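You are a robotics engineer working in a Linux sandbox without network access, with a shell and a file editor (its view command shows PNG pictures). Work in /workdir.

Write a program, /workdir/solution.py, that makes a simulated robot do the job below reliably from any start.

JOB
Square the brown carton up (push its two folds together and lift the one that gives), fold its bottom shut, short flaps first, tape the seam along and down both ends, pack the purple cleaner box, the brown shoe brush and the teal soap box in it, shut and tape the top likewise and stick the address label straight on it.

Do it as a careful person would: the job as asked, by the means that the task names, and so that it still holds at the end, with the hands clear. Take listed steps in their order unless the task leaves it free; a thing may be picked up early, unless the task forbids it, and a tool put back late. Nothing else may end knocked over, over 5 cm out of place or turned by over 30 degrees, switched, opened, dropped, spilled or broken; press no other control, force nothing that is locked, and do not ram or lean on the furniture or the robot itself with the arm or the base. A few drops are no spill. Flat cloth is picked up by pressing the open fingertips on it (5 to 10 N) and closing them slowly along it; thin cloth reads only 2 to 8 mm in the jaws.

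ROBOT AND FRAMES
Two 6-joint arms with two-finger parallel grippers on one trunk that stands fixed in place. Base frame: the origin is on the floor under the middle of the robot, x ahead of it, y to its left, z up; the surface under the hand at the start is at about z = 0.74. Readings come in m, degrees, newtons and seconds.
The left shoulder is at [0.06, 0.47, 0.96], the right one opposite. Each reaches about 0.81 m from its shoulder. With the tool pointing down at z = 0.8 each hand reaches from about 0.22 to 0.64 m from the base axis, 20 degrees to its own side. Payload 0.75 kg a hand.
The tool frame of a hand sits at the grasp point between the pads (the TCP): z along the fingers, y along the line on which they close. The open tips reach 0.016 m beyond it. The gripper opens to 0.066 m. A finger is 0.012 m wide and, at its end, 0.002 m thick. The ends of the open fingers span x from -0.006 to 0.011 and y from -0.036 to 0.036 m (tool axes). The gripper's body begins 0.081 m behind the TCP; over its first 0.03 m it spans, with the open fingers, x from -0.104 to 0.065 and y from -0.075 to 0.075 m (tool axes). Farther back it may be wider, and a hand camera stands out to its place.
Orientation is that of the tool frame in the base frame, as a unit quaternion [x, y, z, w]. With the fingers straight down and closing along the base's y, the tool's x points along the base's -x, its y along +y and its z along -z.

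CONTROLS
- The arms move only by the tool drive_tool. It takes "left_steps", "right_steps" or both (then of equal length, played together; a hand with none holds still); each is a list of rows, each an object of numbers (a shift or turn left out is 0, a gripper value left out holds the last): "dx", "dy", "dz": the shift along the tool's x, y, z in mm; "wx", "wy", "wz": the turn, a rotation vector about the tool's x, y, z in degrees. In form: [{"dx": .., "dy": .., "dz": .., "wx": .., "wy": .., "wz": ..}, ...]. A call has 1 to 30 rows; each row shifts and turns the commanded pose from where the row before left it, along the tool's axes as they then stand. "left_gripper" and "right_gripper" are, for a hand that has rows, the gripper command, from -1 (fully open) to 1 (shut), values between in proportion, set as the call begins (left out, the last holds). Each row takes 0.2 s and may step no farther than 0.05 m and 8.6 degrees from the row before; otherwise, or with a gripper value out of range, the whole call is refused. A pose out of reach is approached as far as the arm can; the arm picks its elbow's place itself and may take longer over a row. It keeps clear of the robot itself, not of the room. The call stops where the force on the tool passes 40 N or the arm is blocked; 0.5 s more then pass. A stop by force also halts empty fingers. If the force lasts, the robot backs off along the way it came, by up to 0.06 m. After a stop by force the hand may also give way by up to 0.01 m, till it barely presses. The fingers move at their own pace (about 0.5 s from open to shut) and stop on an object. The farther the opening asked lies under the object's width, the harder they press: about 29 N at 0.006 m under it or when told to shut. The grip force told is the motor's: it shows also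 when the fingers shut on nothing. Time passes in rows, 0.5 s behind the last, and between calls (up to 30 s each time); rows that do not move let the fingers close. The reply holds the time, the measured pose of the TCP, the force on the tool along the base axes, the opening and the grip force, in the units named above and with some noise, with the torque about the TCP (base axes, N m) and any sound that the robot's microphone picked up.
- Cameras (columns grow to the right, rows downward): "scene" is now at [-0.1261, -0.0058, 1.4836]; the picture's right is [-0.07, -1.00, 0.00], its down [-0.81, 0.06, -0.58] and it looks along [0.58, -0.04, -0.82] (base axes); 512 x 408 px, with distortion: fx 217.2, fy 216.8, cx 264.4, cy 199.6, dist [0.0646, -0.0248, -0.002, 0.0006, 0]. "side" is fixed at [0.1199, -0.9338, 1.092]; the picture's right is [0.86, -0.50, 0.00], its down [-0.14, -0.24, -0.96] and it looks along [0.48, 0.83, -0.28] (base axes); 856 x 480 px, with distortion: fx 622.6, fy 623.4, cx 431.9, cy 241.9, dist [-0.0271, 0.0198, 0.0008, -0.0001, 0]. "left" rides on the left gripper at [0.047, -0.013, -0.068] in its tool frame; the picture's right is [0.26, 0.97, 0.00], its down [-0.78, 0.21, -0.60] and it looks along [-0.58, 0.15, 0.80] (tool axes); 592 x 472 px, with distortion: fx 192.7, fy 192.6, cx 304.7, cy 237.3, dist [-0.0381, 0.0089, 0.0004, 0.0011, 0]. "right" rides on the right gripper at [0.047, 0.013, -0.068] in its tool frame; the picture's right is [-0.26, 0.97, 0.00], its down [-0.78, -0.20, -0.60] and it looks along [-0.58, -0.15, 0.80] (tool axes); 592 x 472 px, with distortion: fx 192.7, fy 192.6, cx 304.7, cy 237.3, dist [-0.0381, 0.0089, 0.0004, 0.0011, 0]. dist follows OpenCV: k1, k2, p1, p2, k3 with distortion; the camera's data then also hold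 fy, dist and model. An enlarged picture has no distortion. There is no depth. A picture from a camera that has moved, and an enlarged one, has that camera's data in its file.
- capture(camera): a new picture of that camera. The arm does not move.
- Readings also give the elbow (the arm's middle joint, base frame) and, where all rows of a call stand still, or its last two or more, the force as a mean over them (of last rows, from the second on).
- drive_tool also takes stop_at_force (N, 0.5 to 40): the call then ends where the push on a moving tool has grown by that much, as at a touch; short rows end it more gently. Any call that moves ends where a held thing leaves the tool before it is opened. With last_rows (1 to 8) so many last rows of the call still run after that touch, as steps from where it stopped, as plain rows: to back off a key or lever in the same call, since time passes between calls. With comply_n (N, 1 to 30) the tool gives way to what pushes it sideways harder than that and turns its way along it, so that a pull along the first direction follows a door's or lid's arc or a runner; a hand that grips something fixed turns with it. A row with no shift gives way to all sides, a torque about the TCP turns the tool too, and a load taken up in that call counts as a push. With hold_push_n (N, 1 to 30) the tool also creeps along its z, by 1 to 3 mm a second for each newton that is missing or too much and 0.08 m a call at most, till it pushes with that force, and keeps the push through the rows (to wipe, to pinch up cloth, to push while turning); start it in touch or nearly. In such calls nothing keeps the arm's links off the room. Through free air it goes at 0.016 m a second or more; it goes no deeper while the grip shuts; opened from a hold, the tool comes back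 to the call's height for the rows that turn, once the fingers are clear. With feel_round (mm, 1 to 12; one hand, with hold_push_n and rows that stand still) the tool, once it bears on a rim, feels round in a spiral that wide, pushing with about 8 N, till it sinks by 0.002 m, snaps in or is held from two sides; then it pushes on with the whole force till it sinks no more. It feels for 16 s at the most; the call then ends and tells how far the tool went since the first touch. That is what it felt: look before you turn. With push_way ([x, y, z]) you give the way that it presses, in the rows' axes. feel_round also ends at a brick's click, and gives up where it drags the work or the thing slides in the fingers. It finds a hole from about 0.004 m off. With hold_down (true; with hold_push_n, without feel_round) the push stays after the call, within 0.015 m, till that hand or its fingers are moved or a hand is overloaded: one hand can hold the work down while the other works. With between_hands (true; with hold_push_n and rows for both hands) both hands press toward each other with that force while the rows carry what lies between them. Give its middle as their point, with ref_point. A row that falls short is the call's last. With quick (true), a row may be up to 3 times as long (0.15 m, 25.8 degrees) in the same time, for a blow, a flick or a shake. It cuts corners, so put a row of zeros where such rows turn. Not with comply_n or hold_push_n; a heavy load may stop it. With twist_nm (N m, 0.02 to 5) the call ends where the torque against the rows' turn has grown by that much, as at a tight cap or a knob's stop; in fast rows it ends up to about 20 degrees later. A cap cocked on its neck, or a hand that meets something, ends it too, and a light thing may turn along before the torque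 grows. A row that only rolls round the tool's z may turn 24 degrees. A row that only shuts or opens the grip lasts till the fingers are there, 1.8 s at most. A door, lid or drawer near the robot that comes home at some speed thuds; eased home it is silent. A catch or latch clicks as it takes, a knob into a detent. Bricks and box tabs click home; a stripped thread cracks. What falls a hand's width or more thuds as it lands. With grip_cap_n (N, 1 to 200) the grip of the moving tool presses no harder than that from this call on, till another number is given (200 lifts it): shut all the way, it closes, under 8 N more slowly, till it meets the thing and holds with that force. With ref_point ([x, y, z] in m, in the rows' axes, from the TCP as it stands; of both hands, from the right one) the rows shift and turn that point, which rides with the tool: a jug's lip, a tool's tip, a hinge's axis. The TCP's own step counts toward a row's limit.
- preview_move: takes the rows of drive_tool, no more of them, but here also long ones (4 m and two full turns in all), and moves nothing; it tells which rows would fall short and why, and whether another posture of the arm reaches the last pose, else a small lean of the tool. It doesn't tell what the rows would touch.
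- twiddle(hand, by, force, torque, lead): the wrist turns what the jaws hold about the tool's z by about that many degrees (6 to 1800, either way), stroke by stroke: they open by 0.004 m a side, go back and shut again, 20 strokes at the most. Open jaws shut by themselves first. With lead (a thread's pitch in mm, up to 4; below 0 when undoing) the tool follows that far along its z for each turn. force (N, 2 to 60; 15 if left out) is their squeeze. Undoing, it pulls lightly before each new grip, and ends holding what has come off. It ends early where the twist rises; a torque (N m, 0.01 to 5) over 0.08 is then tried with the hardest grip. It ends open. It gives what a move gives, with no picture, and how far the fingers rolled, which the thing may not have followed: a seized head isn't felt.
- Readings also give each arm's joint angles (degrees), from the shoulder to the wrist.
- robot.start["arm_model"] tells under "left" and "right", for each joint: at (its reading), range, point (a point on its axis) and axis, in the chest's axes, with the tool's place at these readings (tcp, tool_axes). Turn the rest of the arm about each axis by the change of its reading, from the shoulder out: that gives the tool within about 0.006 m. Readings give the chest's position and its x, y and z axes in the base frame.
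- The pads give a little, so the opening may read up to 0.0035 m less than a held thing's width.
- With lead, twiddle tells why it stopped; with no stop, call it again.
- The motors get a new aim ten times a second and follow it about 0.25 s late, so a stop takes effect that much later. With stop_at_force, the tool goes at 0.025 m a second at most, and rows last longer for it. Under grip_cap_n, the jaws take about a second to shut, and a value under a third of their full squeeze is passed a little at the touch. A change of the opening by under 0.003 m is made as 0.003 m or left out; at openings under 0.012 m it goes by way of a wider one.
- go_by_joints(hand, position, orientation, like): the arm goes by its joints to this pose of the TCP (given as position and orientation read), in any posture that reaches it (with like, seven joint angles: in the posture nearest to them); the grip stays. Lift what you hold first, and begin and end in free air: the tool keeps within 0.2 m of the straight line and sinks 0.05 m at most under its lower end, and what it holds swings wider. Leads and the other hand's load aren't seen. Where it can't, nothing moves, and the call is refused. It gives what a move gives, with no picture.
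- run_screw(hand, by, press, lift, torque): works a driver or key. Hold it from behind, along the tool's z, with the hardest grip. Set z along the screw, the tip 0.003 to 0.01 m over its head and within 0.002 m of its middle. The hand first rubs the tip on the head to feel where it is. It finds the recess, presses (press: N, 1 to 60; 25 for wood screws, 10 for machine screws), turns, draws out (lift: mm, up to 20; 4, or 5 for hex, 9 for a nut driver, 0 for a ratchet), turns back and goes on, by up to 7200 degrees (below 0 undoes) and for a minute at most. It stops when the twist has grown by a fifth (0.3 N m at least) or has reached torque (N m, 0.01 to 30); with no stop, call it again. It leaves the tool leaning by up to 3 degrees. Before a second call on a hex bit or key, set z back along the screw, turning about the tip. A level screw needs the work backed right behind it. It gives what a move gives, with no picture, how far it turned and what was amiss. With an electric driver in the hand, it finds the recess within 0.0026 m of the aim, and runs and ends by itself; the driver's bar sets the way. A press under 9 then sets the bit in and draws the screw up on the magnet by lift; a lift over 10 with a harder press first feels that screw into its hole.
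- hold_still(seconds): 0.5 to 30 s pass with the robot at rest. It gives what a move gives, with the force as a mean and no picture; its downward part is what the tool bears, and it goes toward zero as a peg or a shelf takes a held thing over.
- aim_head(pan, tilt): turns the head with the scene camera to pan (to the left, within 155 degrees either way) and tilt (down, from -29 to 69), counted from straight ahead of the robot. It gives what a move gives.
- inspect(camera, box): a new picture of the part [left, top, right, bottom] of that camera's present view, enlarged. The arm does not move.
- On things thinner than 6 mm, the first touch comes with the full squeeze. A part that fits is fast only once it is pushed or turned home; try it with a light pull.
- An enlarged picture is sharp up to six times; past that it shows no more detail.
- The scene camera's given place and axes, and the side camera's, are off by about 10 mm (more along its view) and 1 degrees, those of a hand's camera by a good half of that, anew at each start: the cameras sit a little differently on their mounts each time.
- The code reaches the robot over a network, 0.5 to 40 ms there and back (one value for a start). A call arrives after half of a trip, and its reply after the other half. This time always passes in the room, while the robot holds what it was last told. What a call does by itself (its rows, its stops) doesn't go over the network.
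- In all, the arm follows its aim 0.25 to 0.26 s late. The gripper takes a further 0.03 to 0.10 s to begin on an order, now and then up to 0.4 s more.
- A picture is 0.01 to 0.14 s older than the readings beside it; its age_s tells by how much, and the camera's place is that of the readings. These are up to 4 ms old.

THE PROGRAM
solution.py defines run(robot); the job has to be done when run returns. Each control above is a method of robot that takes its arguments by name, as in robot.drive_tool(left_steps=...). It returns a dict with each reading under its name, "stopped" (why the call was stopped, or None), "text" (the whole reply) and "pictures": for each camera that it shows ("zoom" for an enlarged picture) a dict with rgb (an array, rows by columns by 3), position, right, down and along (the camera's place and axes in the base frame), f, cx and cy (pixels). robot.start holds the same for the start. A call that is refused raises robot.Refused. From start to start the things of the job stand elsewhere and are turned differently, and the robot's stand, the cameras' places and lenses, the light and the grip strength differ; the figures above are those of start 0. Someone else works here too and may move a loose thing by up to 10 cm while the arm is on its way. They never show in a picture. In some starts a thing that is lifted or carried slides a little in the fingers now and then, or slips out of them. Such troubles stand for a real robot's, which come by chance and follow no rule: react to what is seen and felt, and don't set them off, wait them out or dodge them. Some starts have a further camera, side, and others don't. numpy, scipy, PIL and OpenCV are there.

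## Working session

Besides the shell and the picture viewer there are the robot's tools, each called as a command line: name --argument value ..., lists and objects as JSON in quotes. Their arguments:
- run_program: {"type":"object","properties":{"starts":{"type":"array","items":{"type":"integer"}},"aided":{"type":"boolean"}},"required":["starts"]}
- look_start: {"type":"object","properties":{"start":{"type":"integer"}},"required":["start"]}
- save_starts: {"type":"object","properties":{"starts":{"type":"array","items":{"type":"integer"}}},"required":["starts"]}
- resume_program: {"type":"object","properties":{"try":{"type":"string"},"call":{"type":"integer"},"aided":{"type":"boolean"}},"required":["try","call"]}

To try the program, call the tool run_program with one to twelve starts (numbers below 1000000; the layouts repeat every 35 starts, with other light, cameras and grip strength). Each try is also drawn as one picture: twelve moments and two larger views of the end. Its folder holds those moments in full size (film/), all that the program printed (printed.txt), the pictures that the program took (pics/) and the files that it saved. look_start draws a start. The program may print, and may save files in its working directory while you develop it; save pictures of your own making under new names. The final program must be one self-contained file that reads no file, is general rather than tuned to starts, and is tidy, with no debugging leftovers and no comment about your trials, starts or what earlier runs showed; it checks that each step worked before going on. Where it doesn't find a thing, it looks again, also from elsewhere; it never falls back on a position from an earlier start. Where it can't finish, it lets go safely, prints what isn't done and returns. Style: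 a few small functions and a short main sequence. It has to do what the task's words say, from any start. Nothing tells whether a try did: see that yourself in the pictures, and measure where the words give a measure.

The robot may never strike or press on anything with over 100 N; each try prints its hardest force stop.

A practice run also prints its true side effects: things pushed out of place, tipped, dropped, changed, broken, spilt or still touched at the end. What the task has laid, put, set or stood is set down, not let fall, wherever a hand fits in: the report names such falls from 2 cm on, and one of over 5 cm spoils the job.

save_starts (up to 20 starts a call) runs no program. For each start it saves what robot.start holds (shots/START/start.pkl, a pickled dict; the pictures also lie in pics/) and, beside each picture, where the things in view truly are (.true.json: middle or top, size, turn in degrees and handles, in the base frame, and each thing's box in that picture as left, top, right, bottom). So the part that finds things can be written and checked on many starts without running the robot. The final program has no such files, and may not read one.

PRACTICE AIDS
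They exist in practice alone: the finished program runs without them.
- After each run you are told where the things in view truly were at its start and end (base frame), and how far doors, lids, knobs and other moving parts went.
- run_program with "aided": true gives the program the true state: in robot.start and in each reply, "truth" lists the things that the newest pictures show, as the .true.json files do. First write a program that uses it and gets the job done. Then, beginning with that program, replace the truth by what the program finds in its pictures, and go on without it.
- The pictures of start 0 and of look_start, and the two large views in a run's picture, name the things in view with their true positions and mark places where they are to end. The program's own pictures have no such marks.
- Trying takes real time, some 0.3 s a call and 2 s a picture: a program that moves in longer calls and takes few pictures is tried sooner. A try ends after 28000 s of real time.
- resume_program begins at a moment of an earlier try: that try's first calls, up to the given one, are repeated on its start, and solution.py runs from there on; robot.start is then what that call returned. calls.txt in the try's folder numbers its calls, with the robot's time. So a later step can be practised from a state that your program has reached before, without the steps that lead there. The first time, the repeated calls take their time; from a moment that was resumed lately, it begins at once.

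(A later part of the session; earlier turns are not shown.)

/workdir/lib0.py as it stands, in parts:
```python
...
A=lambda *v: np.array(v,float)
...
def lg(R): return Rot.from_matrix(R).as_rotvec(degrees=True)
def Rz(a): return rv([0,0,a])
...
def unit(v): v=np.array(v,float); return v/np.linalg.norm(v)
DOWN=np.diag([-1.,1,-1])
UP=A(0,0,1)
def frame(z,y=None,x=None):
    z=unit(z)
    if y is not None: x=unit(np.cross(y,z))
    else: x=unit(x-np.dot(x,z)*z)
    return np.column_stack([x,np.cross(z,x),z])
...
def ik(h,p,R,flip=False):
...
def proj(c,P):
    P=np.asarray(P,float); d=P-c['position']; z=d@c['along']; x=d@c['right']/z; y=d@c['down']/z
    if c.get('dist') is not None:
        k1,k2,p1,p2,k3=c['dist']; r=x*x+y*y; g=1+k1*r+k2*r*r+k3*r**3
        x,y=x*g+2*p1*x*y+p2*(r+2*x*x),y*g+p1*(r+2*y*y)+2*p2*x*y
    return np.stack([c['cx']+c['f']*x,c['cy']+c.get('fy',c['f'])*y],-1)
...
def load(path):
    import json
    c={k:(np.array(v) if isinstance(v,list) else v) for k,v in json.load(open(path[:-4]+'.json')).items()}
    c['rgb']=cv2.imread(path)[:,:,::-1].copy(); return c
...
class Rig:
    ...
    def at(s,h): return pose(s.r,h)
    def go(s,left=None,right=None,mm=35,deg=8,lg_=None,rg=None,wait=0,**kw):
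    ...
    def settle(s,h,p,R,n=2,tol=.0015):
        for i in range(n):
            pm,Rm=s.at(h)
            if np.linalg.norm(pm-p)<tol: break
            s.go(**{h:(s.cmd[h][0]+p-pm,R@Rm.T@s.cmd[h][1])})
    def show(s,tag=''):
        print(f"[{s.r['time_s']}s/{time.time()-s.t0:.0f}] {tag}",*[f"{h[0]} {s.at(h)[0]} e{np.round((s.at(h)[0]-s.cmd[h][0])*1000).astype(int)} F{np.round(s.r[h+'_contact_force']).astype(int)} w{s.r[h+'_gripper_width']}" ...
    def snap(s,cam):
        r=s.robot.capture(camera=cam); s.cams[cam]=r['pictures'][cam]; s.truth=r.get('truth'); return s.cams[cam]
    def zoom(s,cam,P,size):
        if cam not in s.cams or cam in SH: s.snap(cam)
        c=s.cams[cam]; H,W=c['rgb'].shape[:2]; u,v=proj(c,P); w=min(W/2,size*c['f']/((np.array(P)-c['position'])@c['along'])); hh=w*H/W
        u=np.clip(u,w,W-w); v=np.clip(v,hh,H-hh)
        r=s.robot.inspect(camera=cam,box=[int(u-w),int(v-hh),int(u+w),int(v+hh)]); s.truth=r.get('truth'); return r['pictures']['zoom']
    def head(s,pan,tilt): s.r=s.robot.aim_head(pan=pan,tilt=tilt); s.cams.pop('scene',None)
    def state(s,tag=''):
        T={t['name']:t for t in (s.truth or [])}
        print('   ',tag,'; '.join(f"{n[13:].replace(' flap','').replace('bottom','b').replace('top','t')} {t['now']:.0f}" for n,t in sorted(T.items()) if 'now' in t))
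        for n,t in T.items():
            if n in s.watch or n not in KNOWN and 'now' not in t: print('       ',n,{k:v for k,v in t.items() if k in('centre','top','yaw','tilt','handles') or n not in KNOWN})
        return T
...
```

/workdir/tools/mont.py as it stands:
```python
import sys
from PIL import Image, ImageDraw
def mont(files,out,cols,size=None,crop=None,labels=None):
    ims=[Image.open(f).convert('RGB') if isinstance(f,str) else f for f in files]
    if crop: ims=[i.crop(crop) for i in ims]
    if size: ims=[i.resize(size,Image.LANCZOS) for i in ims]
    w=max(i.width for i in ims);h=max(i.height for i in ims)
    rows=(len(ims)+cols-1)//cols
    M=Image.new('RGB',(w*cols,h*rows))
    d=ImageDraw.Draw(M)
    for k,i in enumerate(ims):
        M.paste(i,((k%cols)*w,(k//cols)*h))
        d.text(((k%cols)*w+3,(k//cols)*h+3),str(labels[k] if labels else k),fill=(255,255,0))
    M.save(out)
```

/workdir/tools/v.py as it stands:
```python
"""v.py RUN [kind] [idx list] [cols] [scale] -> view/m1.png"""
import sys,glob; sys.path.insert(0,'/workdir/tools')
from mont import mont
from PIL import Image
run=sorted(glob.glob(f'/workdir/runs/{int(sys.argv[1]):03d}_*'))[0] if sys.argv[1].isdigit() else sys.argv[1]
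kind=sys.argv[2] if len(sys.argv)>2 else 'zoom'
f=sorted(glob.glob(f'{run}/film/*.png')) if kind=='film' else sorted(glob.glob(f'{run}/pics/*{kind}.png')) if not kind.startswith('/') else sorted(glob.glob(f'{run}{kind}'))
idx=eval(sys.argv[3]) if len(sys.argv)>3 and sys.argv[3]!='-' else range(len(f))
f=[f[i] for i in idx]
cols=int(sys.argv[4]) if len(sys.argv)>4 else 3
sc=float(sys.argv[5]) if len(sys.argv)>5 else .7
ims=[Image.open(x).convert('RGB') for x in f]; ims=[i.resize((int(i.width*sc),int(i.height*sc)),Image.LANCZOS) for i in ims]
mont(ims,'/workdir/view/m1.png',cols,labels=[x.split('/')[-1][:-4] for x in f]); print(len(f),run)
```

run_program --starts '[5]' --aided true

```text
start 5: the program ran to its end; ended at 22 s after 19 calls; force stops 0; side effects: pk carton is still touched; pk carton left is still touched; picture: runs/008_start5/film.png
truly, at the start (base frame, m): brown carton middle [0.474, -0.001, 0.742], turned -88.0 degrees; purple cleaner box middle [0.288, 0.168, 0.761], turned -93.0 degrees; brown carton inside top [0.434, -0.002, 0.818], turned -88.0 degrees; brown shoe brush middle [0.436, 0.203, 0.756], turned -80.0 degrees; teal soap box middle [0.297, 0.042, 0.754], turned -168.0 degrees; address label middle [0.595, 0.175, 0.815], turned -94.0 degrees; brown carton front bottom flap middle [0.39, -0.003, 0.742], turned to 0.0 degrees (shut 90.0, open 0.0); brown carton back bottom flap middle [0.394, -0.153, 0.751], turned to 0.0 degrees (shut 90.0, open 0.0); brown carton left bottom flap middle [0.393, 0.032, 0.748], turned to 0.0 degrees (shut 90.0, open 0.0); brown carton left wall middle [0.473, 0.034, 0.748], turned to 2.0 degrees (shut 90.0, open 0.0); brown carton back wall middle [0.478, -0.151, 0.751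], turned to 178.0 degrees (shut 90.0, open 0.0); label feeder middle [0.633, 0.172, 0.777], turned -94.0 degrees; brown carton left top flap middle [0.553, 0.036, 0.748], turned to 0.0 degrees (shut 90.0, open 0.0); brown carton front top flap middle [0.557, 0.001, 0.742], turned to 0.0 degrees (shut 90.0, open 0.0); brown carton back top flap middle [0.561, -0.149, 0.751], turned to 0.0 degrees (shut 90.0, open 0.0); folded teal t-shirt middle [0.428, 0.513, 0.771], turned -89.0 degrees
truly, at the end (base frame, m): brown carton middle [0.471, -0.005, 0.742], turned -89.0 degrees; purple cleaner box middle [0.288, 0.168, 0.761], turned -93.0 degrees; brown carton inside top [0.431, -0.005, 0.818], turned -89.0 degrees; brown shoe brush middle [0.436, 0.203, 0.756], turned -80.0 degrees; teal soap box middle [0.297, 0.042, 0.754], turned -168.0 degrees; address label middle [0.595, 0.175, 0.815], turned -94.0 degrees; brown carton left wall middle [0.471, 0.031, 0.754], turned to 6.1 degrees (shut 90.0, open 0.0); brown carton left top flap middle [0.55, 0.032, 0.754], turned to 0.0 degrees (shut 90.0, open 0.0); brown carton left bottom flap middle [0.391, 0.03, 0.754], turned to 0.0 degrees (shut 90.0, open 0.0); red tape gun middle [0.424, -0.382, 0.769], turned -9.0 degrees; brown carton front top flap middle [0.555, -0.004, 0.742], turned to -0.0 degrees (shut 90.0, open 0.0); brown carton front bottom flap middle [0.387, -0.006, 0.742], turned to 0.0 degrees (shut 90.0, open 0.0); label feeder middle [0.633, 0.172, 0.777], turned -94.0 degrees; brown carton right top flap middle [0.553, -0.189, 0.75], turned to -0.0 degrees (shut 90.0, open 0.0); brown carton back wall middle [0.473, -0.154, 0.762], turned to 173.9 degrees (shut 90.0, open 0.0); brown carton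 right bottom flap middle [0.393, -0.191, 0.75], turned to -0.0 degrees (shut 90.0, open 0.0)
truly, parts that move: brown carton front bottom flap turns from 90 (shut) to 0 (open) degrees: 0 at the start, 0 to 0 on the way, 0 at the end; brown carton back bottom flap turns from 90 (shut) to 0 (open) degrees: 0 at the start, 0 to 0 on the way, 0 at the end; brown carton left bottom flap turns from 90 (shut) to 0 (open) degrees: 0 at the start, 0 to 0 on the way, 0 at the end; brown carton left wall turns from 90 (shut) to 0 (open) degrees: 2 at the start, 2 to 39.1 on the way, 6.1 at the end; brown carton back wall turns from 90 (shut) to 0 (open) degrees: 178 at the start, 140.9 to 178 on the way, 173.9 at the end; brown carton left top flap turns from 90 (shut) to 0 (open) degrees: 0 at the start, 0 to 0 on the way, 0 at the end; brown carton front top flap turns from 90 (shut) to 0 (open) degrees: 0 at the start, 0 to 0 on the way, -0 at the end; brown carton back top flap turns from 90 (shut) to 0 (open) degrees: 0 at the start, 0 to 0 on the way, 0 at the end
[ 37.014  47.442  76.177  10.295  50.374 122.854] [17.242 38.283 96.518 23.874 43.236 88.008] [ 35.269  35.562  68.371  15.079  67.442 118.51 ]
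[7.1s/9] down l [0.467 0.138 0.756] e[-2 -2  3] F[-12   8   4] w0.0661 r [ 0.484 -0.295  0.758] e[3 9 9] F[ 0  4 10] w0.0661
     back b 0; back t 0; back wall 178; front b 0; front t 0; left b 0; left t 0; left wall 2
        brown carton {'centre': [0.474, -0.001, 0.742], 'yaw': -88.0, 'tilt': 0}
[8.4s/11] touch l [0.472 0.121 0.759] e[0 2 3] F[-15  11   3] w0.0661 r [ 0.485 -0.291  0.758] e[  5 -14   8] F[-12 -17  14] w0.0655
     back b 0; back t 0; back wall 178; front b 0; front t 0; left b 0; left t 0; left wall 2
        brown carton {'centre': [0.473, -0.004, 0.742], 'yaw': -88.0, 'tilt': 0}
[10.2s/15] 12 l [0.473 0.123 0.758] e[2 5 2] F[-12  12   3] w0.0661 r [ 0.474 -0.275  0.761] e[ -6  -6 -18] F[ 3 -4 -9] w0.0661
     back b 0; back t 0; back wall 178; front b 0; front t 0; left b 0; left t 0; left wall 2
        brown carton {'centre': [0.47, -0.002, 0.742], 'yaw': -90.0, 'tilt': 0}
[12.0s/18] 30 l [0.475 0.127 0.757] e[4 8 2] F[-8 12  5] w0.0661 r [ 0.476 -0.267  0.802] e[ -3 -15 -19] F[  0 -12  -8] w0.0661
     back b 0; back t 0; back wall 178; front b 0; front t 0; left b 0; left t 0; left wall 2
        brown carton {'centre': [0.471, 0.002, 0.754], 'yaw': -91.0, 'tilt': 7}
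[14.2s/23] 50 l [0.476 0.129 0.757] e[ 5 10  1] F[-7 13  5] w0.0661 r [ 0.481 -0.236  0.85 ] e[  3 -16 -11] F[ -2 -14  -1] w0.0661
     back t 0; back wall 141; front b 0; front t 0; left b 0; left t 0; left wall 39; right b -0; right t -0; right wall 39
        brown carton {'centre': [0.474, 0.003, 0.742], 'yaw': -90.0, 'tilt': 0}
[16.4s/27] released l [0.471 0.121 0.757] e[-1  2  2] F[-7  6  3] w0.0661 r [ 0.483 -0.3    0.865] e[ -2   5 -10] F[14  5 -5] w0.0661
     back b 0; back t 0; back wall 174; front b 0; front t -0; left b 0; left t 0; left wall 6
        brown carton {'centre': [0.471, -0.004, 0.742], 'yaw': -89.0, 'tilt': 0}
[22.1s/37] released 5s l [0.471 0.12  0.757] e[0 1 2] F[-4  3  2] w0.0661 r [ 0.482 -0.301  0.866] e[ -3   5 -10] F[10  4 -3] w0.0661
     back b 0; back t 0; back wall 174; front b 0; front t -0; left b 0; left t 0; left wall 6
        brown carton {'centre': [0.471, -0.005, 0.742], 'yaw': -89.0, 'tilt': 0}
```

```bash
cd /workdir; python3 tools/v.py 8 zoom '[0,1,2,3,4,5]'
```

```text
6 /workdir/runs/008_start5
```

View /workdir/view/m1.png

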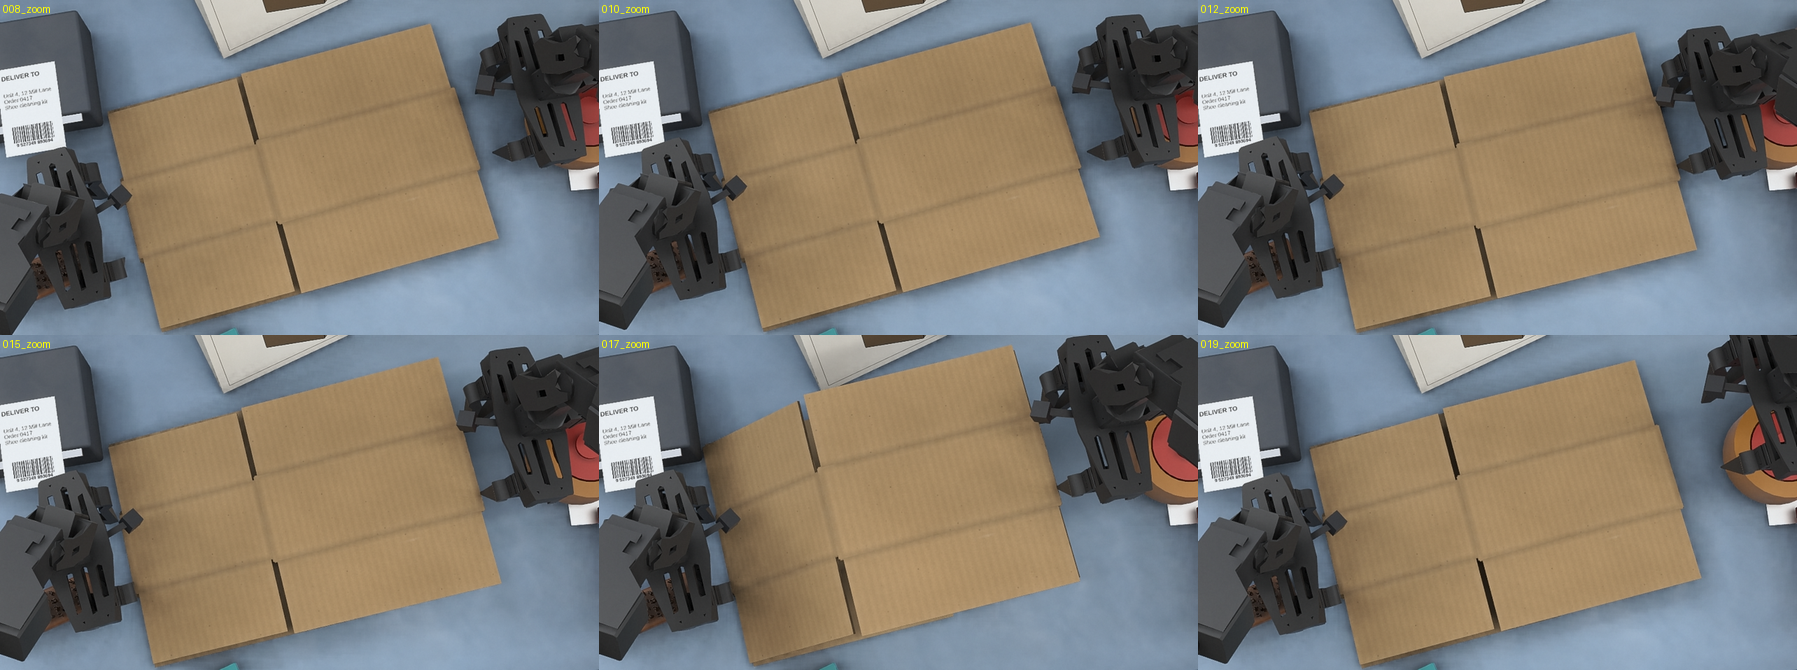

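```bash
cd /workdir
cat > solution.py <<'E'
import sys
sys.path.insert(0,'/workdir')
from lib0 import *
@guard
def run(robot):
    g=Rig(robot); g.watch=['red tape gun','brown carton']
    g.go(left=(A(.3,.55,1.1),DOWN),right=(A(.25,-.65,1.15),DOWN))
    g.snap('side'); g.state(); print(g.cams['side']['position'])
    g.zoom('side',A(.424,-.382,.77),.24)
    g.head(-25,50); g.snap('scene'); g.zoom('scene',A(.424,-.382,.77),.2)
    g.head(0,65); g.snap('scene')
    for p in ([.3,0,.9],[.3,0,.85],[.3,0,.82],[.3,0,.80],[.35,0,.82],[.4,0,.82],[.45,0,.82]):
        p0,R0=g.cmd['right']; R=frame(A(1,0,0),x=A(0,0,-1))
        pts=[(A(.4,-.3,1.1),DOWN),(A(.4,0,1.05),R),(A(*p),R)]; rows=[]
        for p1,R1 in pts:
            w=lg(R0.T@R1); d=R0.T@(p1-p0)*1000; rows.append(dict(zip(('dx','dy','dz','wx','wy','wz'),map(float,[*d,*w])))); p0,R0=p1,R1
        print(p,robot.preview_move(right_steps=rows)['text'])
E
```

```text
(no output)
```

run_program --starts '[5]' --aided true

```text
start 5: the program ran to its end; ended at 7 s after 15 calls; force stops 0; side effects: none; picture: runs/009_start5/film.png
truly, at the start (base frame, m): brown carton middle [0.474, -0.001, 0.742], turned -88.0 degrees; purple cleaner box middle [0.288, 0.168, 0.761], turned -93.0 degrees; brown carton inside top [0.434, -0.002, 0.818], turned -88.0 degrees; brown shoe brush middle [0.436, 0.203, 0.756], turned -80.0 degrees; teal soap box middle [0.297, 0.042, 0.754], turned -168.0 degrees; address label middle [0.595, 0.175, 0.815], turned -94.0 degrees; brown carton front bottom flap middle [0.39, -0.003, 0.742], turned to 0.0 degrees (shut 90.0, open 0.0); brown carton back bottom flap middle [0.394, -0.153, 0.751], turned to 0.0 degrees (shut 90.0, open 0.0); brown carton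 left bottom flap middle [0.393, 0.032, 0.748], turned to 0.0 degrees (shut 90.0, open 0.0); brown carton left wall middle [0.473, 0.034, 0.748], turned to 2.0 degrees (shut 90.0, open 0.0); brown carton back wall middle [0.478, -0.151, 0.751], turned to 178.0 degrees (shut 90.0, open 0.0); label feeder middle [0.633, 0.172, 0.777], turned -94.0 degrees; brown carton left top flap middle [0.553, 0.036, 0.748], turned to 0.0 degrees (shut 90.0, open 0.0); brown carton front top flap middle [0.557, 0.001, 0.742], turned to 0.0 degrees (shut 90.0, open 0.0); brown carton back top flap middle [0.561, -0.149, 0.751], turned to 0.0 degrees (shut 90.0, open 0.0); folded teal t-shirt middle [0.428, 0.513, 0.771], turned -89.0 degrees
truly, at the end (base frame, m): brown carton middle [0.474, -0.001, 0.742], turned -88.0 degrees; purple cleaner box middle [0.288, 0.168, 0.761], turned -93.0 degrees; brown carton inside top [0.434, -0.002, 0.818], turned -88.0 degrees; brown shoe brush middle [0.436, 0.203, 0.756], turned -80.0 degrees; teal soap box middle [0.297, 0.042, 0.754], turned -168.0 degrees; address label middle [0.595, 0.175, 0.815], turned -94.0 degrees; folded teal t-shirt middle [0.428, 0.513, 0.771], turned -89.0 degrees; folded teal t-shirt middle [0.431, 0.517, 0.75], turned -91.0 degrees; red toe brush middle [0.404, -0.635, 0.786], turned -90.0 degrees; spacer sleeve middle [0.308, -0.715, 0.759], turned 90.0 degrees; yellow knob middle [0.313, -0.65, 0.75], turned 90.0 degrees; yellow knob middle [0.313, -0.582, 0.75], turned 90.0 degrees; spacer sleeve middle [0.308, -0.775, 0.759], turned 90.0 degrees
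truly, parts that move: brown carton front bottom flap turns from 90 (shut) to 0 (open) degrees: 0 at the start, 0 to 0 on the way, 0 at the end; brown carton back bottom flap turns from 90 (shut) to 0 (open) degrees: 0 at the start, 0 to 0 on the way, 0 at the end; brown carton left bottom flap turns from 90 (shut) to 0 (open) degrees: 0 at the start, 0 to 0 on the way, 0 at the end; brown carton left wall turns from 90 (shut) to 0 (open) degrees: 2 at the start, 2 to 2 on the way, 2 at the end; brown carton back wall turns from 90 (shut) to 0 (open) degrees: 178 at the start, 178 to 178 on the way, 178 at the end; brown carton left top flap turns from 90 (shut) to 0 (open) degrees: 0 at the start, 0 to 0 on the way, 0 at the end; brown carton front top flap turns from 90 (shut) to 0 (open) degrees: 0 at the start, 0 to 0 on the way, 0 at the end; brown carton back top flap turns from 90 (shut) to 0 (open) degrees: 0 at the start, 0 to 0 on the way, 0 at the end
     
        brown carton {'centre': [0.474, -0.001, 0.742], 'yaw': -88.0, 'tilt': 0}
        red toe brush {'name': 'red toe brush', 'centre': [0.404, -0.635, 0.786], 'size': [0.09, 0.032, 0.085], 'yaw': -90.0, 'tilt': 0, 'foot_top_z': [0.744, 0.829]}
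        spacer sleeve {'name': 'spacer sleeve', 'centre': [0.308, -0.775, 0.759], 'size': [0.021, 0.02, 0.039], 'yaw': 90.0, 'tilt': 0, 'foot_top_z': [0.74, 0.779]}
        yellow knob {'name': 'yellow knob', 'centre': [0.313, -0.582, 0.75], 'size': [0.033, 0.029, 0.02], 'yaw': 90.0, 'tilt': 0, 'foot_top_z': [0.74, 0.76]}
[ 0.33  -0.013  1.771]
[0.3, 0, 0.9] every row is in reach
[0.3, 0, 0.85] right hand would fall short: row 3 (row 3: the arm would meet the robot's body; short by 0.019 m and 0.0 degrees; no clear posture reaches the last pose from here; it does with the tool turned by [0.0, 11.0, -10.0] degrees about the base axes)
[0.3, 0, 0.82] right hand would fall short: row 3 (row 3: the arm would meet the robot's body; short by 0.051 m and 0.0 degrees; no clear posture reaches the last pose from here; it does with the tool turned by [0.0, 15.0, 0.0] degrees about the base axes)
[0.3, 0, 0.8] right hand would fall short: row 3 (row 3: the arm would meet the robot's body; short by 0.071 m and 0.0 degrees; no clear posture reaches the last pose from here; it does with the tool turned by [0.0, 22.0, -21.0] degrees about the base axes)
[0.35, 0, 0.82] right hand would fall short: row 3 (row 3: the arm would meet the robot's body; short by 0.04 m and 0.0 degrees; no clear posture reaches the last pose from here; it does with the tool turned by [0.0, 15.0, 0.0] degrees about the base axes)
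[0.4, 0, 0.82] every row is in reach
[0.45, 0, 0.82] every row is in reach
```

```bash
cd /workdir; cat > /tmp/a.py <<'E'
import sys,glob,json; sys.path[:0]=['/workdir','/workdir/tools']
from lib0 import *
from mont import mont
from PIL import Image
f=sorted(glob.glob('runs/009_start5/pics/*zoom.png'))
def rect(c,z,res=.0004):
    a,b=np.meshgrid(np.arange(-.18,.18,res),np.arange(.09,-.09,-res))
    P=A(.424,-.382,z)+np.stack([a,b,0*a],-1)@Rz(-9).T
    uv=proj(c,P).astype(np.float32); im=cv2.remap(c['rgb'],uv[...,0],uv[...,1],cv2.INTER_CUBIC)
    for x in np.arange(-.16,.17,.02):
        for y in np.arange(-.08,.09,.02):
            cv2.circle(im,(round((x+.18)/res),round((.09-y)/res)),1,(0,255,0) if abs(y)<1e-6 or abs(x)<1e-6 else (255,255,255),-1)
    return Image.fromarray(im)
mont([rect(load(f[0]),.795),rect(load(f[1]),.795),Image.open(f[1]),Image.open(sorted(glob.glob('runs/009_start5/pics/*scene.png'))[-1])],'view/m1.png',2)
E
python3 /tmp/a.py
```

```text
(no output)
```

View /workdir/view/m1.png

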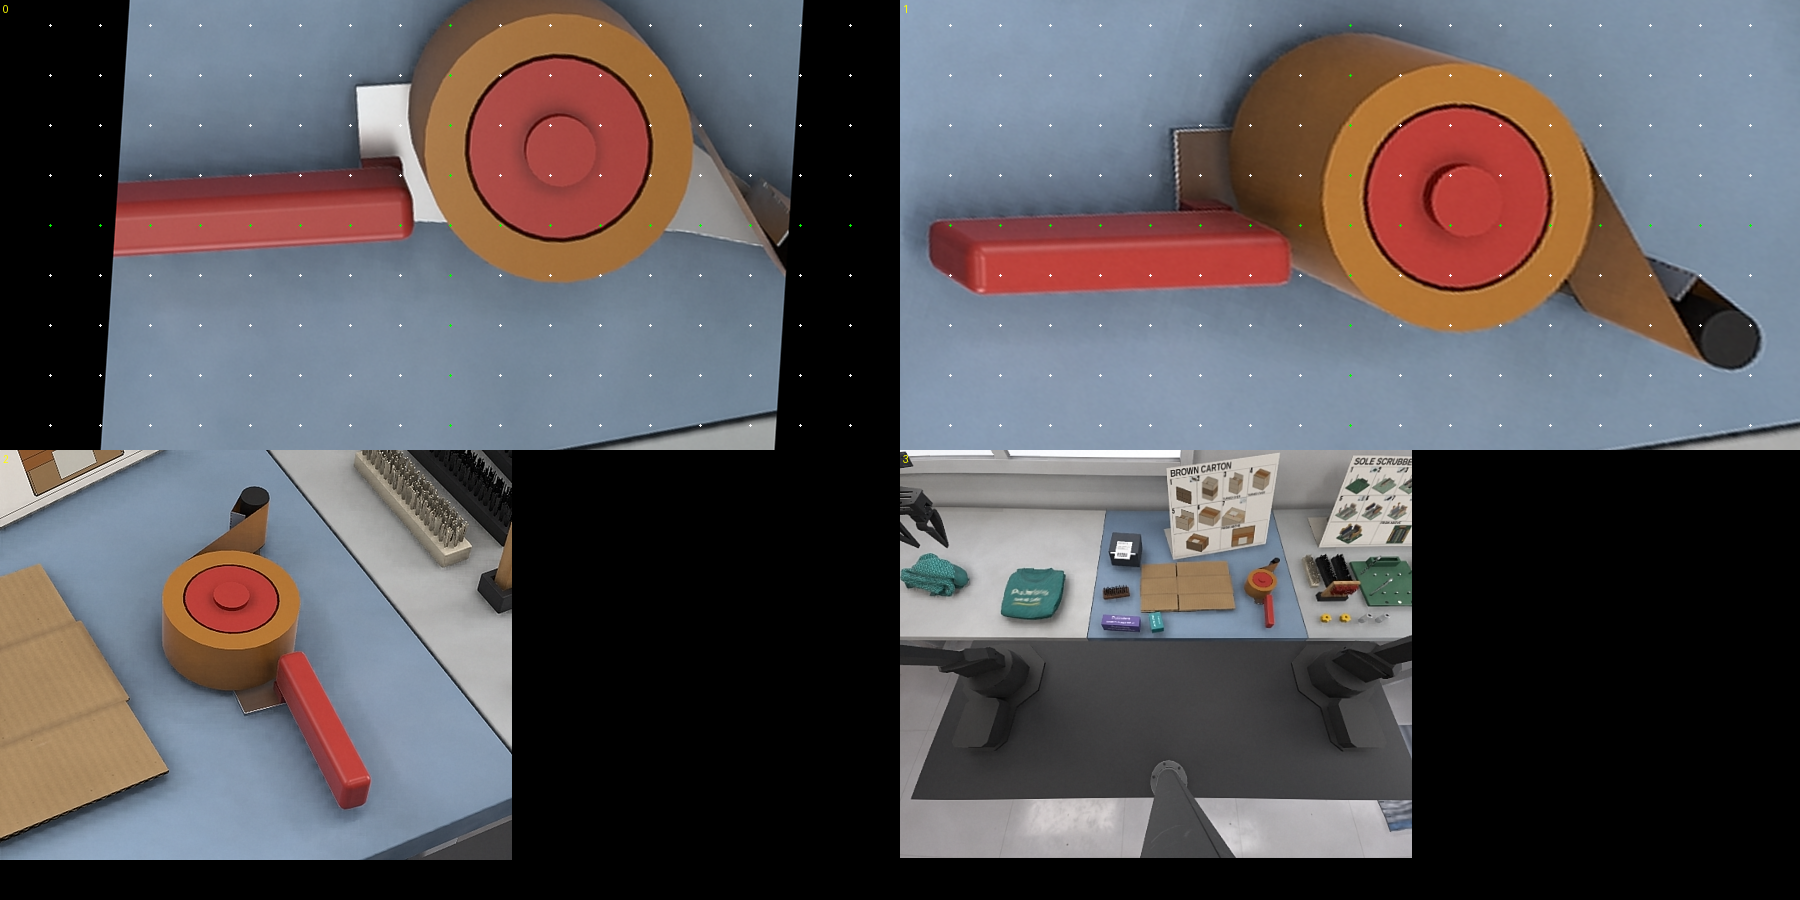

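```bash
cd /workdir
cat > exp_gun.py <<'E'
from lib0 import *
ROLLER=A(.1415,-.0505,0); GRIP=A(-.05,-.0176,-.004)
def upright(gam,heading=90):
    z=Rz(heading)@A(1,0,0); t=Rz(90)@z
    a=-(UP*math.cos(math.radians(gam))+t*math.sin(math.radians(gam))); c=-z
    return np.column_stack([a,np.cross(c,a),c])
def hand(P,G,RG=DOWN,grip=GRIP): return (P+G@(grip-ROLLER),G@RG)
def gunstate(g,tag):
    T={t['name']:t for t in g.truth}
    p,R=g.at('right')
    if 'red tape gun' in T:
        t=T['red tape gun']; c=A(*t['centre']); h=A(*t['handles'][0])
        print('   gun',tag,'centre in tool',np.round(R.T@(c-p)*1000),'handle in tool',np.round(R.T@(h-p)*1000),t['centre'],t['yaw'],t['tilt'],t['size'])
    for n,t in T.items():
        if 'tape' in n and n!='red tape gun': print(t)
E
cat > solution.py <<'E'
import sys
sys.path.insert(0,'/workdir')
from exp_gun import *
@guard
def run(robot):
    g=Rig(robot); g.watch=[]
    G=Rz(-9); C=A(.424,-.382,.769); p=C+G@GRIP; R=G@DOWN
    def look(t):
        g.show(t); g.snap('right'); g.zoom('scene',g.at('right')[0]+g.at('right')[1]@A(-.08,0,0),.22); gunstate(g,t)
    g.head(-15,45)
    g.go(left=(A(.35,.35,1.05),DOWN),right=(p+UP*.15,R))
    g.go(right=(p+UP*.05,R),rg=-.5); g.settle('right',p+UP*.05,R); look('above')
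    g.go(right=(g.cmd['right'][0]-UP*.05,R),mm=15); g.settle('right',p,R)
    g.go(rg=1,wait=3); look('shut')
    g.go(right=(p+UP*.06,R),mm=10); look('lift')
    g.go(right=(p+UP*.25,R),mm=25); look('lift')
    T=hand(A(.52,-.1,.85),upright(20)); print(ik('right',*T))
    g.go(right=T,deg=5); look('upright')
E
```

```text
(no output)
```

run_program --starts '[5]' --aided true

```text
start 5: the program ran to its end; ended at 20 s after 22 calls; force stops 0; side effects: pk gun is still touched; pk gun does not stay where it was left; picture: runs/010_start5/film.png
truly, at the start (base frame, m): brown carton middle [0.474, -0.001, 0.742], turned -88.0 degrees; purple cleaner box middle [0.288, 0.168, 0.761], turned -93.0 degrees; brown carton inside top [0.434, -0.002, 0.818], turned -88.0 degrees; brown shoe brush middle [0.436, 0.203, 0.756], turned -80.0 degrees; teal soap box middle [0.297, 0.042, 0.754], turned -168.0 degrees; address label middle [0.595, 0.175, 0.815], turned -94.0 degrees; brown carton front bottom flap middle [0.39, -0.003, 0.742], turned to 0.0 degrees (shut 90.0, open 0.0); brown carton back bottom flap middle [0.394, -0.153, 0.751], turned to 0.0 degrees (shut 90.0, open 0.0); brown carton left bottom flap middle [0.393, 0.032, 0.748], turned to 0.0 degrees (shut 90.0, open 0.0); brown carton left wall middle [0.473, 0.034, 0.748], turned to 2.0 degrees (shut 90.0, open 0.0); brown carton back wall middle [0.478, -0.151, 0.751], turned to 178.0 degrees (shut 90.0, open 0.0); label feeder middle [0.633, 0.172, 0.777], turned -94.0 degrees; brown carton left top flap middle [0.553, 0.036, 0.748], turned to 0.0 degrees (shut 90.0, open 0.0); brown carton front top flap middle [0.557, 0.001, 0.742], turned to 0.0 degrees (shut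 90.0, open 0.0); brown carton back top flap middle [0.561, -0.149, 0.751], turned to 0.0 degrees (shut 90.0, open 0.0); folded teal t-shirt middle [0.428, 0.513, 0.771], turned -89.0 degrees
truly, at the end (base frame, m): brown carton middle [0.474, -0.001, 0.742], turned -88.0 degrees; purple cleaner box middle [0.288, 0.168, 0.761], turned -93.0 degrees; brown carton inside top [0.434, -0.002, 0.818], turned -88.0 degrees; brown shoe brush middle [0.436, 0.203, 0.756], turned -80.0 degrees; teal soap box middle [0.297, 0.042, 0.754], turned -168.0 degrees; address label middle [0.595, 0.175, 0.815], turned -94.0 degrees; red tape gun middle [0.51, -0.063, 0.995], turned 74.0 degrees; brown carton back wall middle [0.478, -0.151, 0.751], turned to 178.0 degrees (shut 90.0, open 0.0); brown carton back top flap middle [0.561, -0.149, 0.751], turned to 0.0 degrees (shut 90.0, open 0.0); brown carton back bottom flap middle [0.394, -0.153, 0.751], turned to 0.0 degrees (shut 90.0, open 0.0); brown carton left wall middle [0.473, 0.034, 0.748], turned to 2.0 degrees (shut 90.0, open 0.0); brown carton front top flap middle [0.557, 0.001, 0.742], turned to 0.0 degrees (shut 90.0, open 0.0); brown carton front bottom flap middle [0.39, -0.003, 0.742], turned to 0.0 degrees (shut 90.0, open 0.0); brown carton left top flap middle [0.553, 0.036, 0.748], turned to 0.0 degrees (shut 90.0, open 0.0); brown carton left bottom flap middle [0.393, 0.032, 0.748], turned to 0.0 degrees (shut 90.0, open 0.0); folded teal t-shirt middle [0.428, 0.513, 0.771], turned -89.0 degrees
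truly, parts that move: brown carton front bottom flap turns from 90 (shut) to 0 (open) degrees: 0 at the start, 0 to 0 on the way, 0 at the end; brown carton back bottom flap turns from 90 (shut) to 0 (open) degrees: 0 at the start, 0 to 0 on the way, 0 at the end; brown carton left bottom flap turns from 90 (shut) to 0 (open) degrees: 0 at the start, 0 to 0 on the way, 0 at the end; brown carton left wall turns from 90 (shut) to 0 (open) degrees: 2 at the start, 2 to 2 on the way, 2 at the end; brown carton back wall turns from 90 (shut) to 0 (open) degrees: 178 at the start, 178 to 178 on the way, 178 at the end; brown carton left top flap turns from 90 (shut) to 0 (open) degrees: 0 at the start, 0 to 0 on the way, 0 at the end; brown carton front top flap turns from 90 (shut) to 0 (open) degrees: 0 at the start, 0 to 0 on the way, 0 at the end; brown carton back top flap turns from 90 (shut) to 0 (open) degrees: 0 at the start, 0 to 0 on the way, 0 at the end
[6.1s/7] above l [0.352 0.349 1.047] e[ 2 -1 -3] F[ 9 -5  3] w0.0661 r [ 0.372 -0.391  0.814] e[2 3 6] F[ 4 -1  6] w0.05
   gun above centre in tool [-48.  30.  45.] handle in tool [45.  8. 45.] [0.424, -0.369, 0.769] -7.0 0 [0.307, 0.125, 0.058]
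[10.6s/15] shut l [0.351 0.349 1.046] e[ 1 -1 -4] F[ 8 -5  1] w0.0661 r [ 0.371 -0.393  0.763] e[1 4 2] F[0 2 2] w0.0241
   gun shut centre in tool [-47.  22.  -6.] handle in tool [43. -6. -6.] [0.421, -0.378, 0.769] -2.0 0 [0.307, 0.125, 0.058]
[12.6s/20] lift l [0.351 0.349 1.046] e[ 1  0 -4] F[ 6 -4  1] w0.0661 r [ 0.363 -0.392  0.813] e[ -9   0 -12] F[ -2   0 -13] w0.022
   gun lift centre in tool [-54.  12.   7.] handle in tool [ 38.   1. -13.] [0.418, -0.388, 0.804] -13.0 15 [0.307, 0.125, 0.058]
[14.8s/25] lift l [0.351 0.35  1.046] e[ 1  0 -4] F[ 7 -2  0] w0.0661 r [ 0.37  -0.392  1.   ] e[ -2  -1 -15] F[  1   1 -12] w0.0217
   gun lift centre in tool [-51.  11.  33.] handle in tool [ 24.   1. -26.] [0.42, -0.389, 0.965] -15.0 41 [0.307, 0.125, 0.058]
[ 22.245  29.514  90.547 101.579  70.874  37.982]
[19.6s/33] upright l [0.35  0.35  1.047] e[ 1  0 -3] F[ 5 -3  0] w0.0661 r [ 0.484 -0.098  1.039] e[-1 -2 -3] F[-3 -2 -1] w0.0217
   gun upright centre in tool [-50.  10.  35.] handle in tool [ 25.   1. -23.] [0.51, -0.063, 0.995] 74.0 126 [0.307, 0.125, 0.058]
```

```bash
cd /workdir
cat >> exp_gun.py <<'E'
def look(g,t,cam='side'):
    g.show(t); g.snap('right'); gunstate(g,t)
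E
cat > solution.py <<'E'
import sys
sys.path.insert(0,'/workdir')
from exp_gun import *
@guard
def run(robot):
    g=Rig(robot); g.watch=[]
    RG=Ry(-45)@DOWN; GRIP=A(-.075,-.0176,-.004)
    G=Rz(-7); C=A(.424,-.369,.769); p=C+G@GRIP; R=G@RG
    print(ik('right',p,R),R[:,2])
    def look(t):
        g.show(t); g.snap('right'); g.zoom('scene',g.at('right')[0]+g.at('right')[1]@A(-.04,0,.05),.22); gunstate(g,t)
    g.head(-15,45)
    g.go(left=(A(.35,.35,1.05),DOWN),right=(p+UP*.15,R))
    g.go(right=(p+UP*.05,R),rg=-.5); g.settle('right',p+UP*.05,R); look('above')
    g.go(right=(g.cmd['right'][0]-UP*.05,R),mm=15); g.settle('right',p,R)
    g.go(rg=1,wait=3); look('shut')
    g.go(right=(p+UP*.06,R),mm=10); look('lift')
    g.go(right=(p+UP*.25,R),mm=25); look('lift')
    T=hand(A(.52,-.1,.85),upright(20),RG,GRIP); print(ik('right',*T))
    g.go(right=T,deg=5); look('upright'); print(g.cmd)
E
```

```text
(no output)
```

run_program --starts '[5]' --aided true

```text
start 5: the program ran to its end; ended at 21 s after 23 calls; force stops 0; side effects: pk gun is still touched; picture: runs/011_start5/film.png
truly, at the start (base frame, m): brown carton middle [0.474, -0.001, 0.742], turned -88.0 degrees; purple cleaner box middle [0.288, 0.168, 0.761], turned -93.0 degrees; brown carton inside top [0.434, -0.002, 0.818], turned -88.0 degrees; brown shoe brush middle [0.436, 0.203, 0.756], turned -80.0 degrees; teal soap box middle [0.297, 0.042, 0.754], turned -168.0 degrees; address label middle [0.595, 0.175, 0.815], turned -94.0 degrees; brown carton front bottom flap middle [0.39, -0.003, 0.742], turned to 0.0 degrees (shut 90.0, open 0.0); brown carton back bottom flap middle [0.394, -0.153, 0.751], turned to 0.0 degrees (shut 90.0, open 0.0); brown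 carton left bottom flap middle [0.393, 0.032, 0.748], turned to 0.0 degrees (shut 90.0, open 0.0); brown carton left wall middle [0.473, 0.034, 0.748], turned to 2.0 degrees (shut 90.0, open 0.0); brown carton back wall middle [0.478, -0.151, 0.751], turned to 178.0 degrees (shut 90.0, open 0.0); label feeder middle [0.633, 0.172, 0.777], turned -94.0 degrees; brown carton left top flap middle [0.553, 0.036, 0.748], turned to 0.0 degrees (shut 90.0, open 0.0); brown carton front top flap middle [0.557, 0.001, 0.742], turned to 0.0 degrees (shut 90.0, open 0.0); brown carton back top flap middle [0.561, -0.149, 0.751], turned to 0.0 degrees (shut 90.0, open 0.0); folded teal t-shirt middle [0.428, 0.513, 0.771], turned -89.0 degrees
truly, at the end (base frame, m): brown carton middle [0.474, -0.001, 0.742], turned -88.0 degrees; purple cleaner box middle [0.288, 0.168, 0.761], turned -93.0 degrees; brown carton inside top [0.434, -0.002, 0.818], turned -88.0 degrees; brown shoe brush middle [0.436, 0.203, 0.756], turned -80.0 degrees; teal soap box middle [0.297, 0.042, 0.754], turned -168.0 degrees; address label middle [0.595, 0.175, 0.815], turned -94.0 degrees; red tape gun middle [0.508, -0.05, 1.026], turned 61.0 degrees; folded teal t-shirt middle [0.428, 0.513, 0.771], turned -89.0 degrees; brown carton back wall middle [0.478, -0.151, 0.751], turned to 178.0 degrees (shut 90.0, open 0.0); brown carton back top flap middle [0.561, -0.149, 0.751], turned to 0.0 degrees (shut 90.0, open 0.0); brown carton back bottom flap middle [0.394, -0.153, 0.751], turned to 0.0 degrees (shut 90.0, open 0.0); folded teal t-shirt middle [0.431, 0.517, 0.75], turned -91.0 degrees; brown carton left wall middle [0.473, 0.034, 0.748], turned to 2.0 degrees (shut 90.0, open 0.0);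 brown carton front top flap middle [0.557, 0.001, 0.742], turned to 0.0 degrees (shut 90.0, open 0.0); brown carton front bottom flap middle [0.39, -0.003, 0.742], turned to 0.0 degrees (shut 90.0, open 0.0); brown carton left top flap middle [0.553, 0.036, 0.748], turned to 0.0 degrees (shut 90.0, open 0.0)
truly, parts that move: brown carton front bottom flap turns from 90 (shut) to 0 (open) degrees: 0 at the start, 0 to 0 on the way, 0 at the end; brown carton back bottom flap turns from 90 (shut) to 0 (open) degrees: 0 at the start, 0 to 0 on the way, 0 at the end; brown carton left bottom flap turns from 90 (shut) to 0 (open) degrees: 0 at the start, 0 to 0 on the way, 0 at the end; brown carton left wall turns from 90 (shut) to 0 (open) degrees: 2 at the start, 2 to 2 on the way, 2 at the end; brown carton back wall turns from 90 (shut) to 0 (open) degrees: 178 at the start, 178 to 178 on the way, 178 at the end; brown carton left top flap turns from 90 (shut) to 0 (open) degrees: 0 at the start, 0 to 0 on the way, 0 at the end; brown carton front top flap turns from 90 (shut) to 0 (open) degrees: 0 at the start, 0 to 0 on the way, 0 at the end; brown carton back top flap turns from 90 (shut) to 0 (open) degrees: 0 at the start, 0 to 0 on the way, 0 at the end
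[  36.775   25.028  154.529 -135.916   44.681  179.564] [ 0.702 -0.086 -0.707]
[6.5s/7] above l [0.353 0.349 1.046] e[ 3 -1 -4] F[ 9 -4  3] w0.0661 r [ 0.346 -0.377  0.812] e[2 5 1] F[ 3  4 -3] w0.05
   gun above centre in tool [-23.  17.  84.] handle in tool [43.  0. 18.] [0.424, -0.369, 0.769] -7.0 0 [0.307, 0.125, 0.058]
   ! ['right hand out of reach, approached as far as the arm can: row 3 (row 3: joint 6 at its end (1 is at the shoulder); short by 0.006 m and 0.0 degrees)']
   ! ['right hand out of reach, approached as far as the arm can: row 1 (row 1: joint 6 at its end (1 is at the shoulder); short by 0.015 m and 1.0 degrees)']
   ! ['right hand out of reach, approached as far as the arm can: row 1 (row 1: joint 6 at its end (1 is at the shoulder); short by 0.013 m and 1.0 degrees)']
[10.7s/14] shut l [0.352 0.349 1.046] e[ 2 -1 -4] F[ 7 -4  0] w0.0661 r [ 0.346 -0.378  0.778] e[-5  1 48] F[-3 -4  8] w0.022
   gun shut centre in tool [-49.  19.  60.] handle in tool [18.  4. -5.] [0.425, -0.367, 0.769] -8.0 0 [0.307, 0.125, 0.058]
[13.5s/19] lift l [0.352 0.349 1.046] e[ 2 -1 -4] F[ 7 -3  1] w0.0661 r [ 0.34  -0.377  0.862] e[-7  0 36] F[  0   1 -12] w0.0217
   gun lift centre in tool [-28.  14.  73.] handle in tool [ 10.  -0. -13.] [0.411, -0.373, 0.825] -10.0 24 [0.307, 0.125, 0.058]
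[15.8s/24] lift l [0.351 0.35  1.046] e[ 2  0 -4] F[ 5 -3  0] w0.0661 r [ 0.35  -0.367  1.048] e[ 2 10 33] F[  4   0 -13] w0.0217
   gun lift centre in tool [-17.  10.  76.] handle in tool [ 13.  -2. -14.] [0.413, -0.366, 1.002] -11.0 30 [0.307, 0.125, 0.058]
[32.258 15.477 81.315 38.429 48.972 97.088]
[20.8s/33] upright l [0.351 0.35  1.046] e[ 1  0 -4] F[ 5 -2  0] w0.0661 r [ 0.476 -0.086  1.088] e[-1 10 23] F[-14 -11 -10] w0.0217
   gun upright centre in tool [-20.  14.  74.] handle in tool [ 12.   1. -14.] [0.508, -0.05, 1.026] 61.0 112 [0.307, 0.125, 0.058]
{'left': (array([0.35, 0.35, 1.05]), array([[-1.,  0., -0.],
       [-0.,  1., -0.],
       [-0., -0., -1.]])), 'right': (array([ 0.477, -0.096,  1.065]), array([[-0.242,  0.94 ,  0.242],
       [ 0.707, -0.   ,  0.707],
       [ 0.664,  0.342, -0.664]]))}
```

```bash
cd /workdir
cat >> exp_gun.py <<'E'
def inhand(g):
    t={t['name']:t for t in g.truth}['red tape gun']; p,R=g.at('right')
    c=R.T@(A(*t['centre'])-p); d=unit(c-R.T@(A(*t['handles'][0])-p))
    cc=unit(np.cross(d,A(0,1,0))); Gt=np.column_stack([d,np.cross(cc,d),cc])@Rz(-math.degrees(math.atan2(.0176,.093)))
    return c+Gt@ROLLER,Gt
def holdat(P,G,ih): R=G@ih[1].T; return (P-R@ih[0],R)
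def report(g,tag):
    ih=inhand(g); p,R=g.at('right'); G=R@ih[1]
    print('   ',tag,'roller',p+R@ih[0],'a',G[:,0],'c',G[:,2],'| in tool',ih[0],'beta %.1f skew %.1f'%(math.degrees(math.atan2(ih[1][2,0],-ih[1][0,0])),math.degrees(math.asin(ih[1][1,0]))))
    for t in g.truth:
        if 'tape' in t['name'] and t['name']!='red tape gun': print(t)
    return ih
E
cat > solution.py <<'E'
import sys
sys.path.insert(0,'/workdir')
from exp_gun import *
@guard
def run(robot):
    g=Rig(robot); g.watch=[]
    g.head(-10,45); g.snap('scene'); ih=report(g,'start')
    g.go(left=(A(.40,.12,.86),frame(A(.3,-1,-.35),x=UP)))
    def look(t,P):
        g.show(t); g.snap('left'); g.zoom('scene',P+UP*.03,.13); report(g,t)
    P=A(.54,-.12,.80); T=holdat(P,upright(25),ih); print(ik('right',*T))
    g.go(right=T); g.settle('right',*T); look('above',P)
    ih=inhand(g); off=g.cmd['right'][0]-g.at('right')[0]
    def to(x,z,gam,tag,**k):
        P=A(x,-.12,z); p,R=holdat(P,upright(gam),ih); g.go(right=(p+off,R),**k); look(tag,P)
    to(.54,.755,25,'press',mm=8)
    to(.50,.755,25,'drag',mm=8)
    to(.44,.755,25,'drag',mm=8)
    to(.42,.80,25,'lift',mm=8)
E
```

```text
(no output)
```

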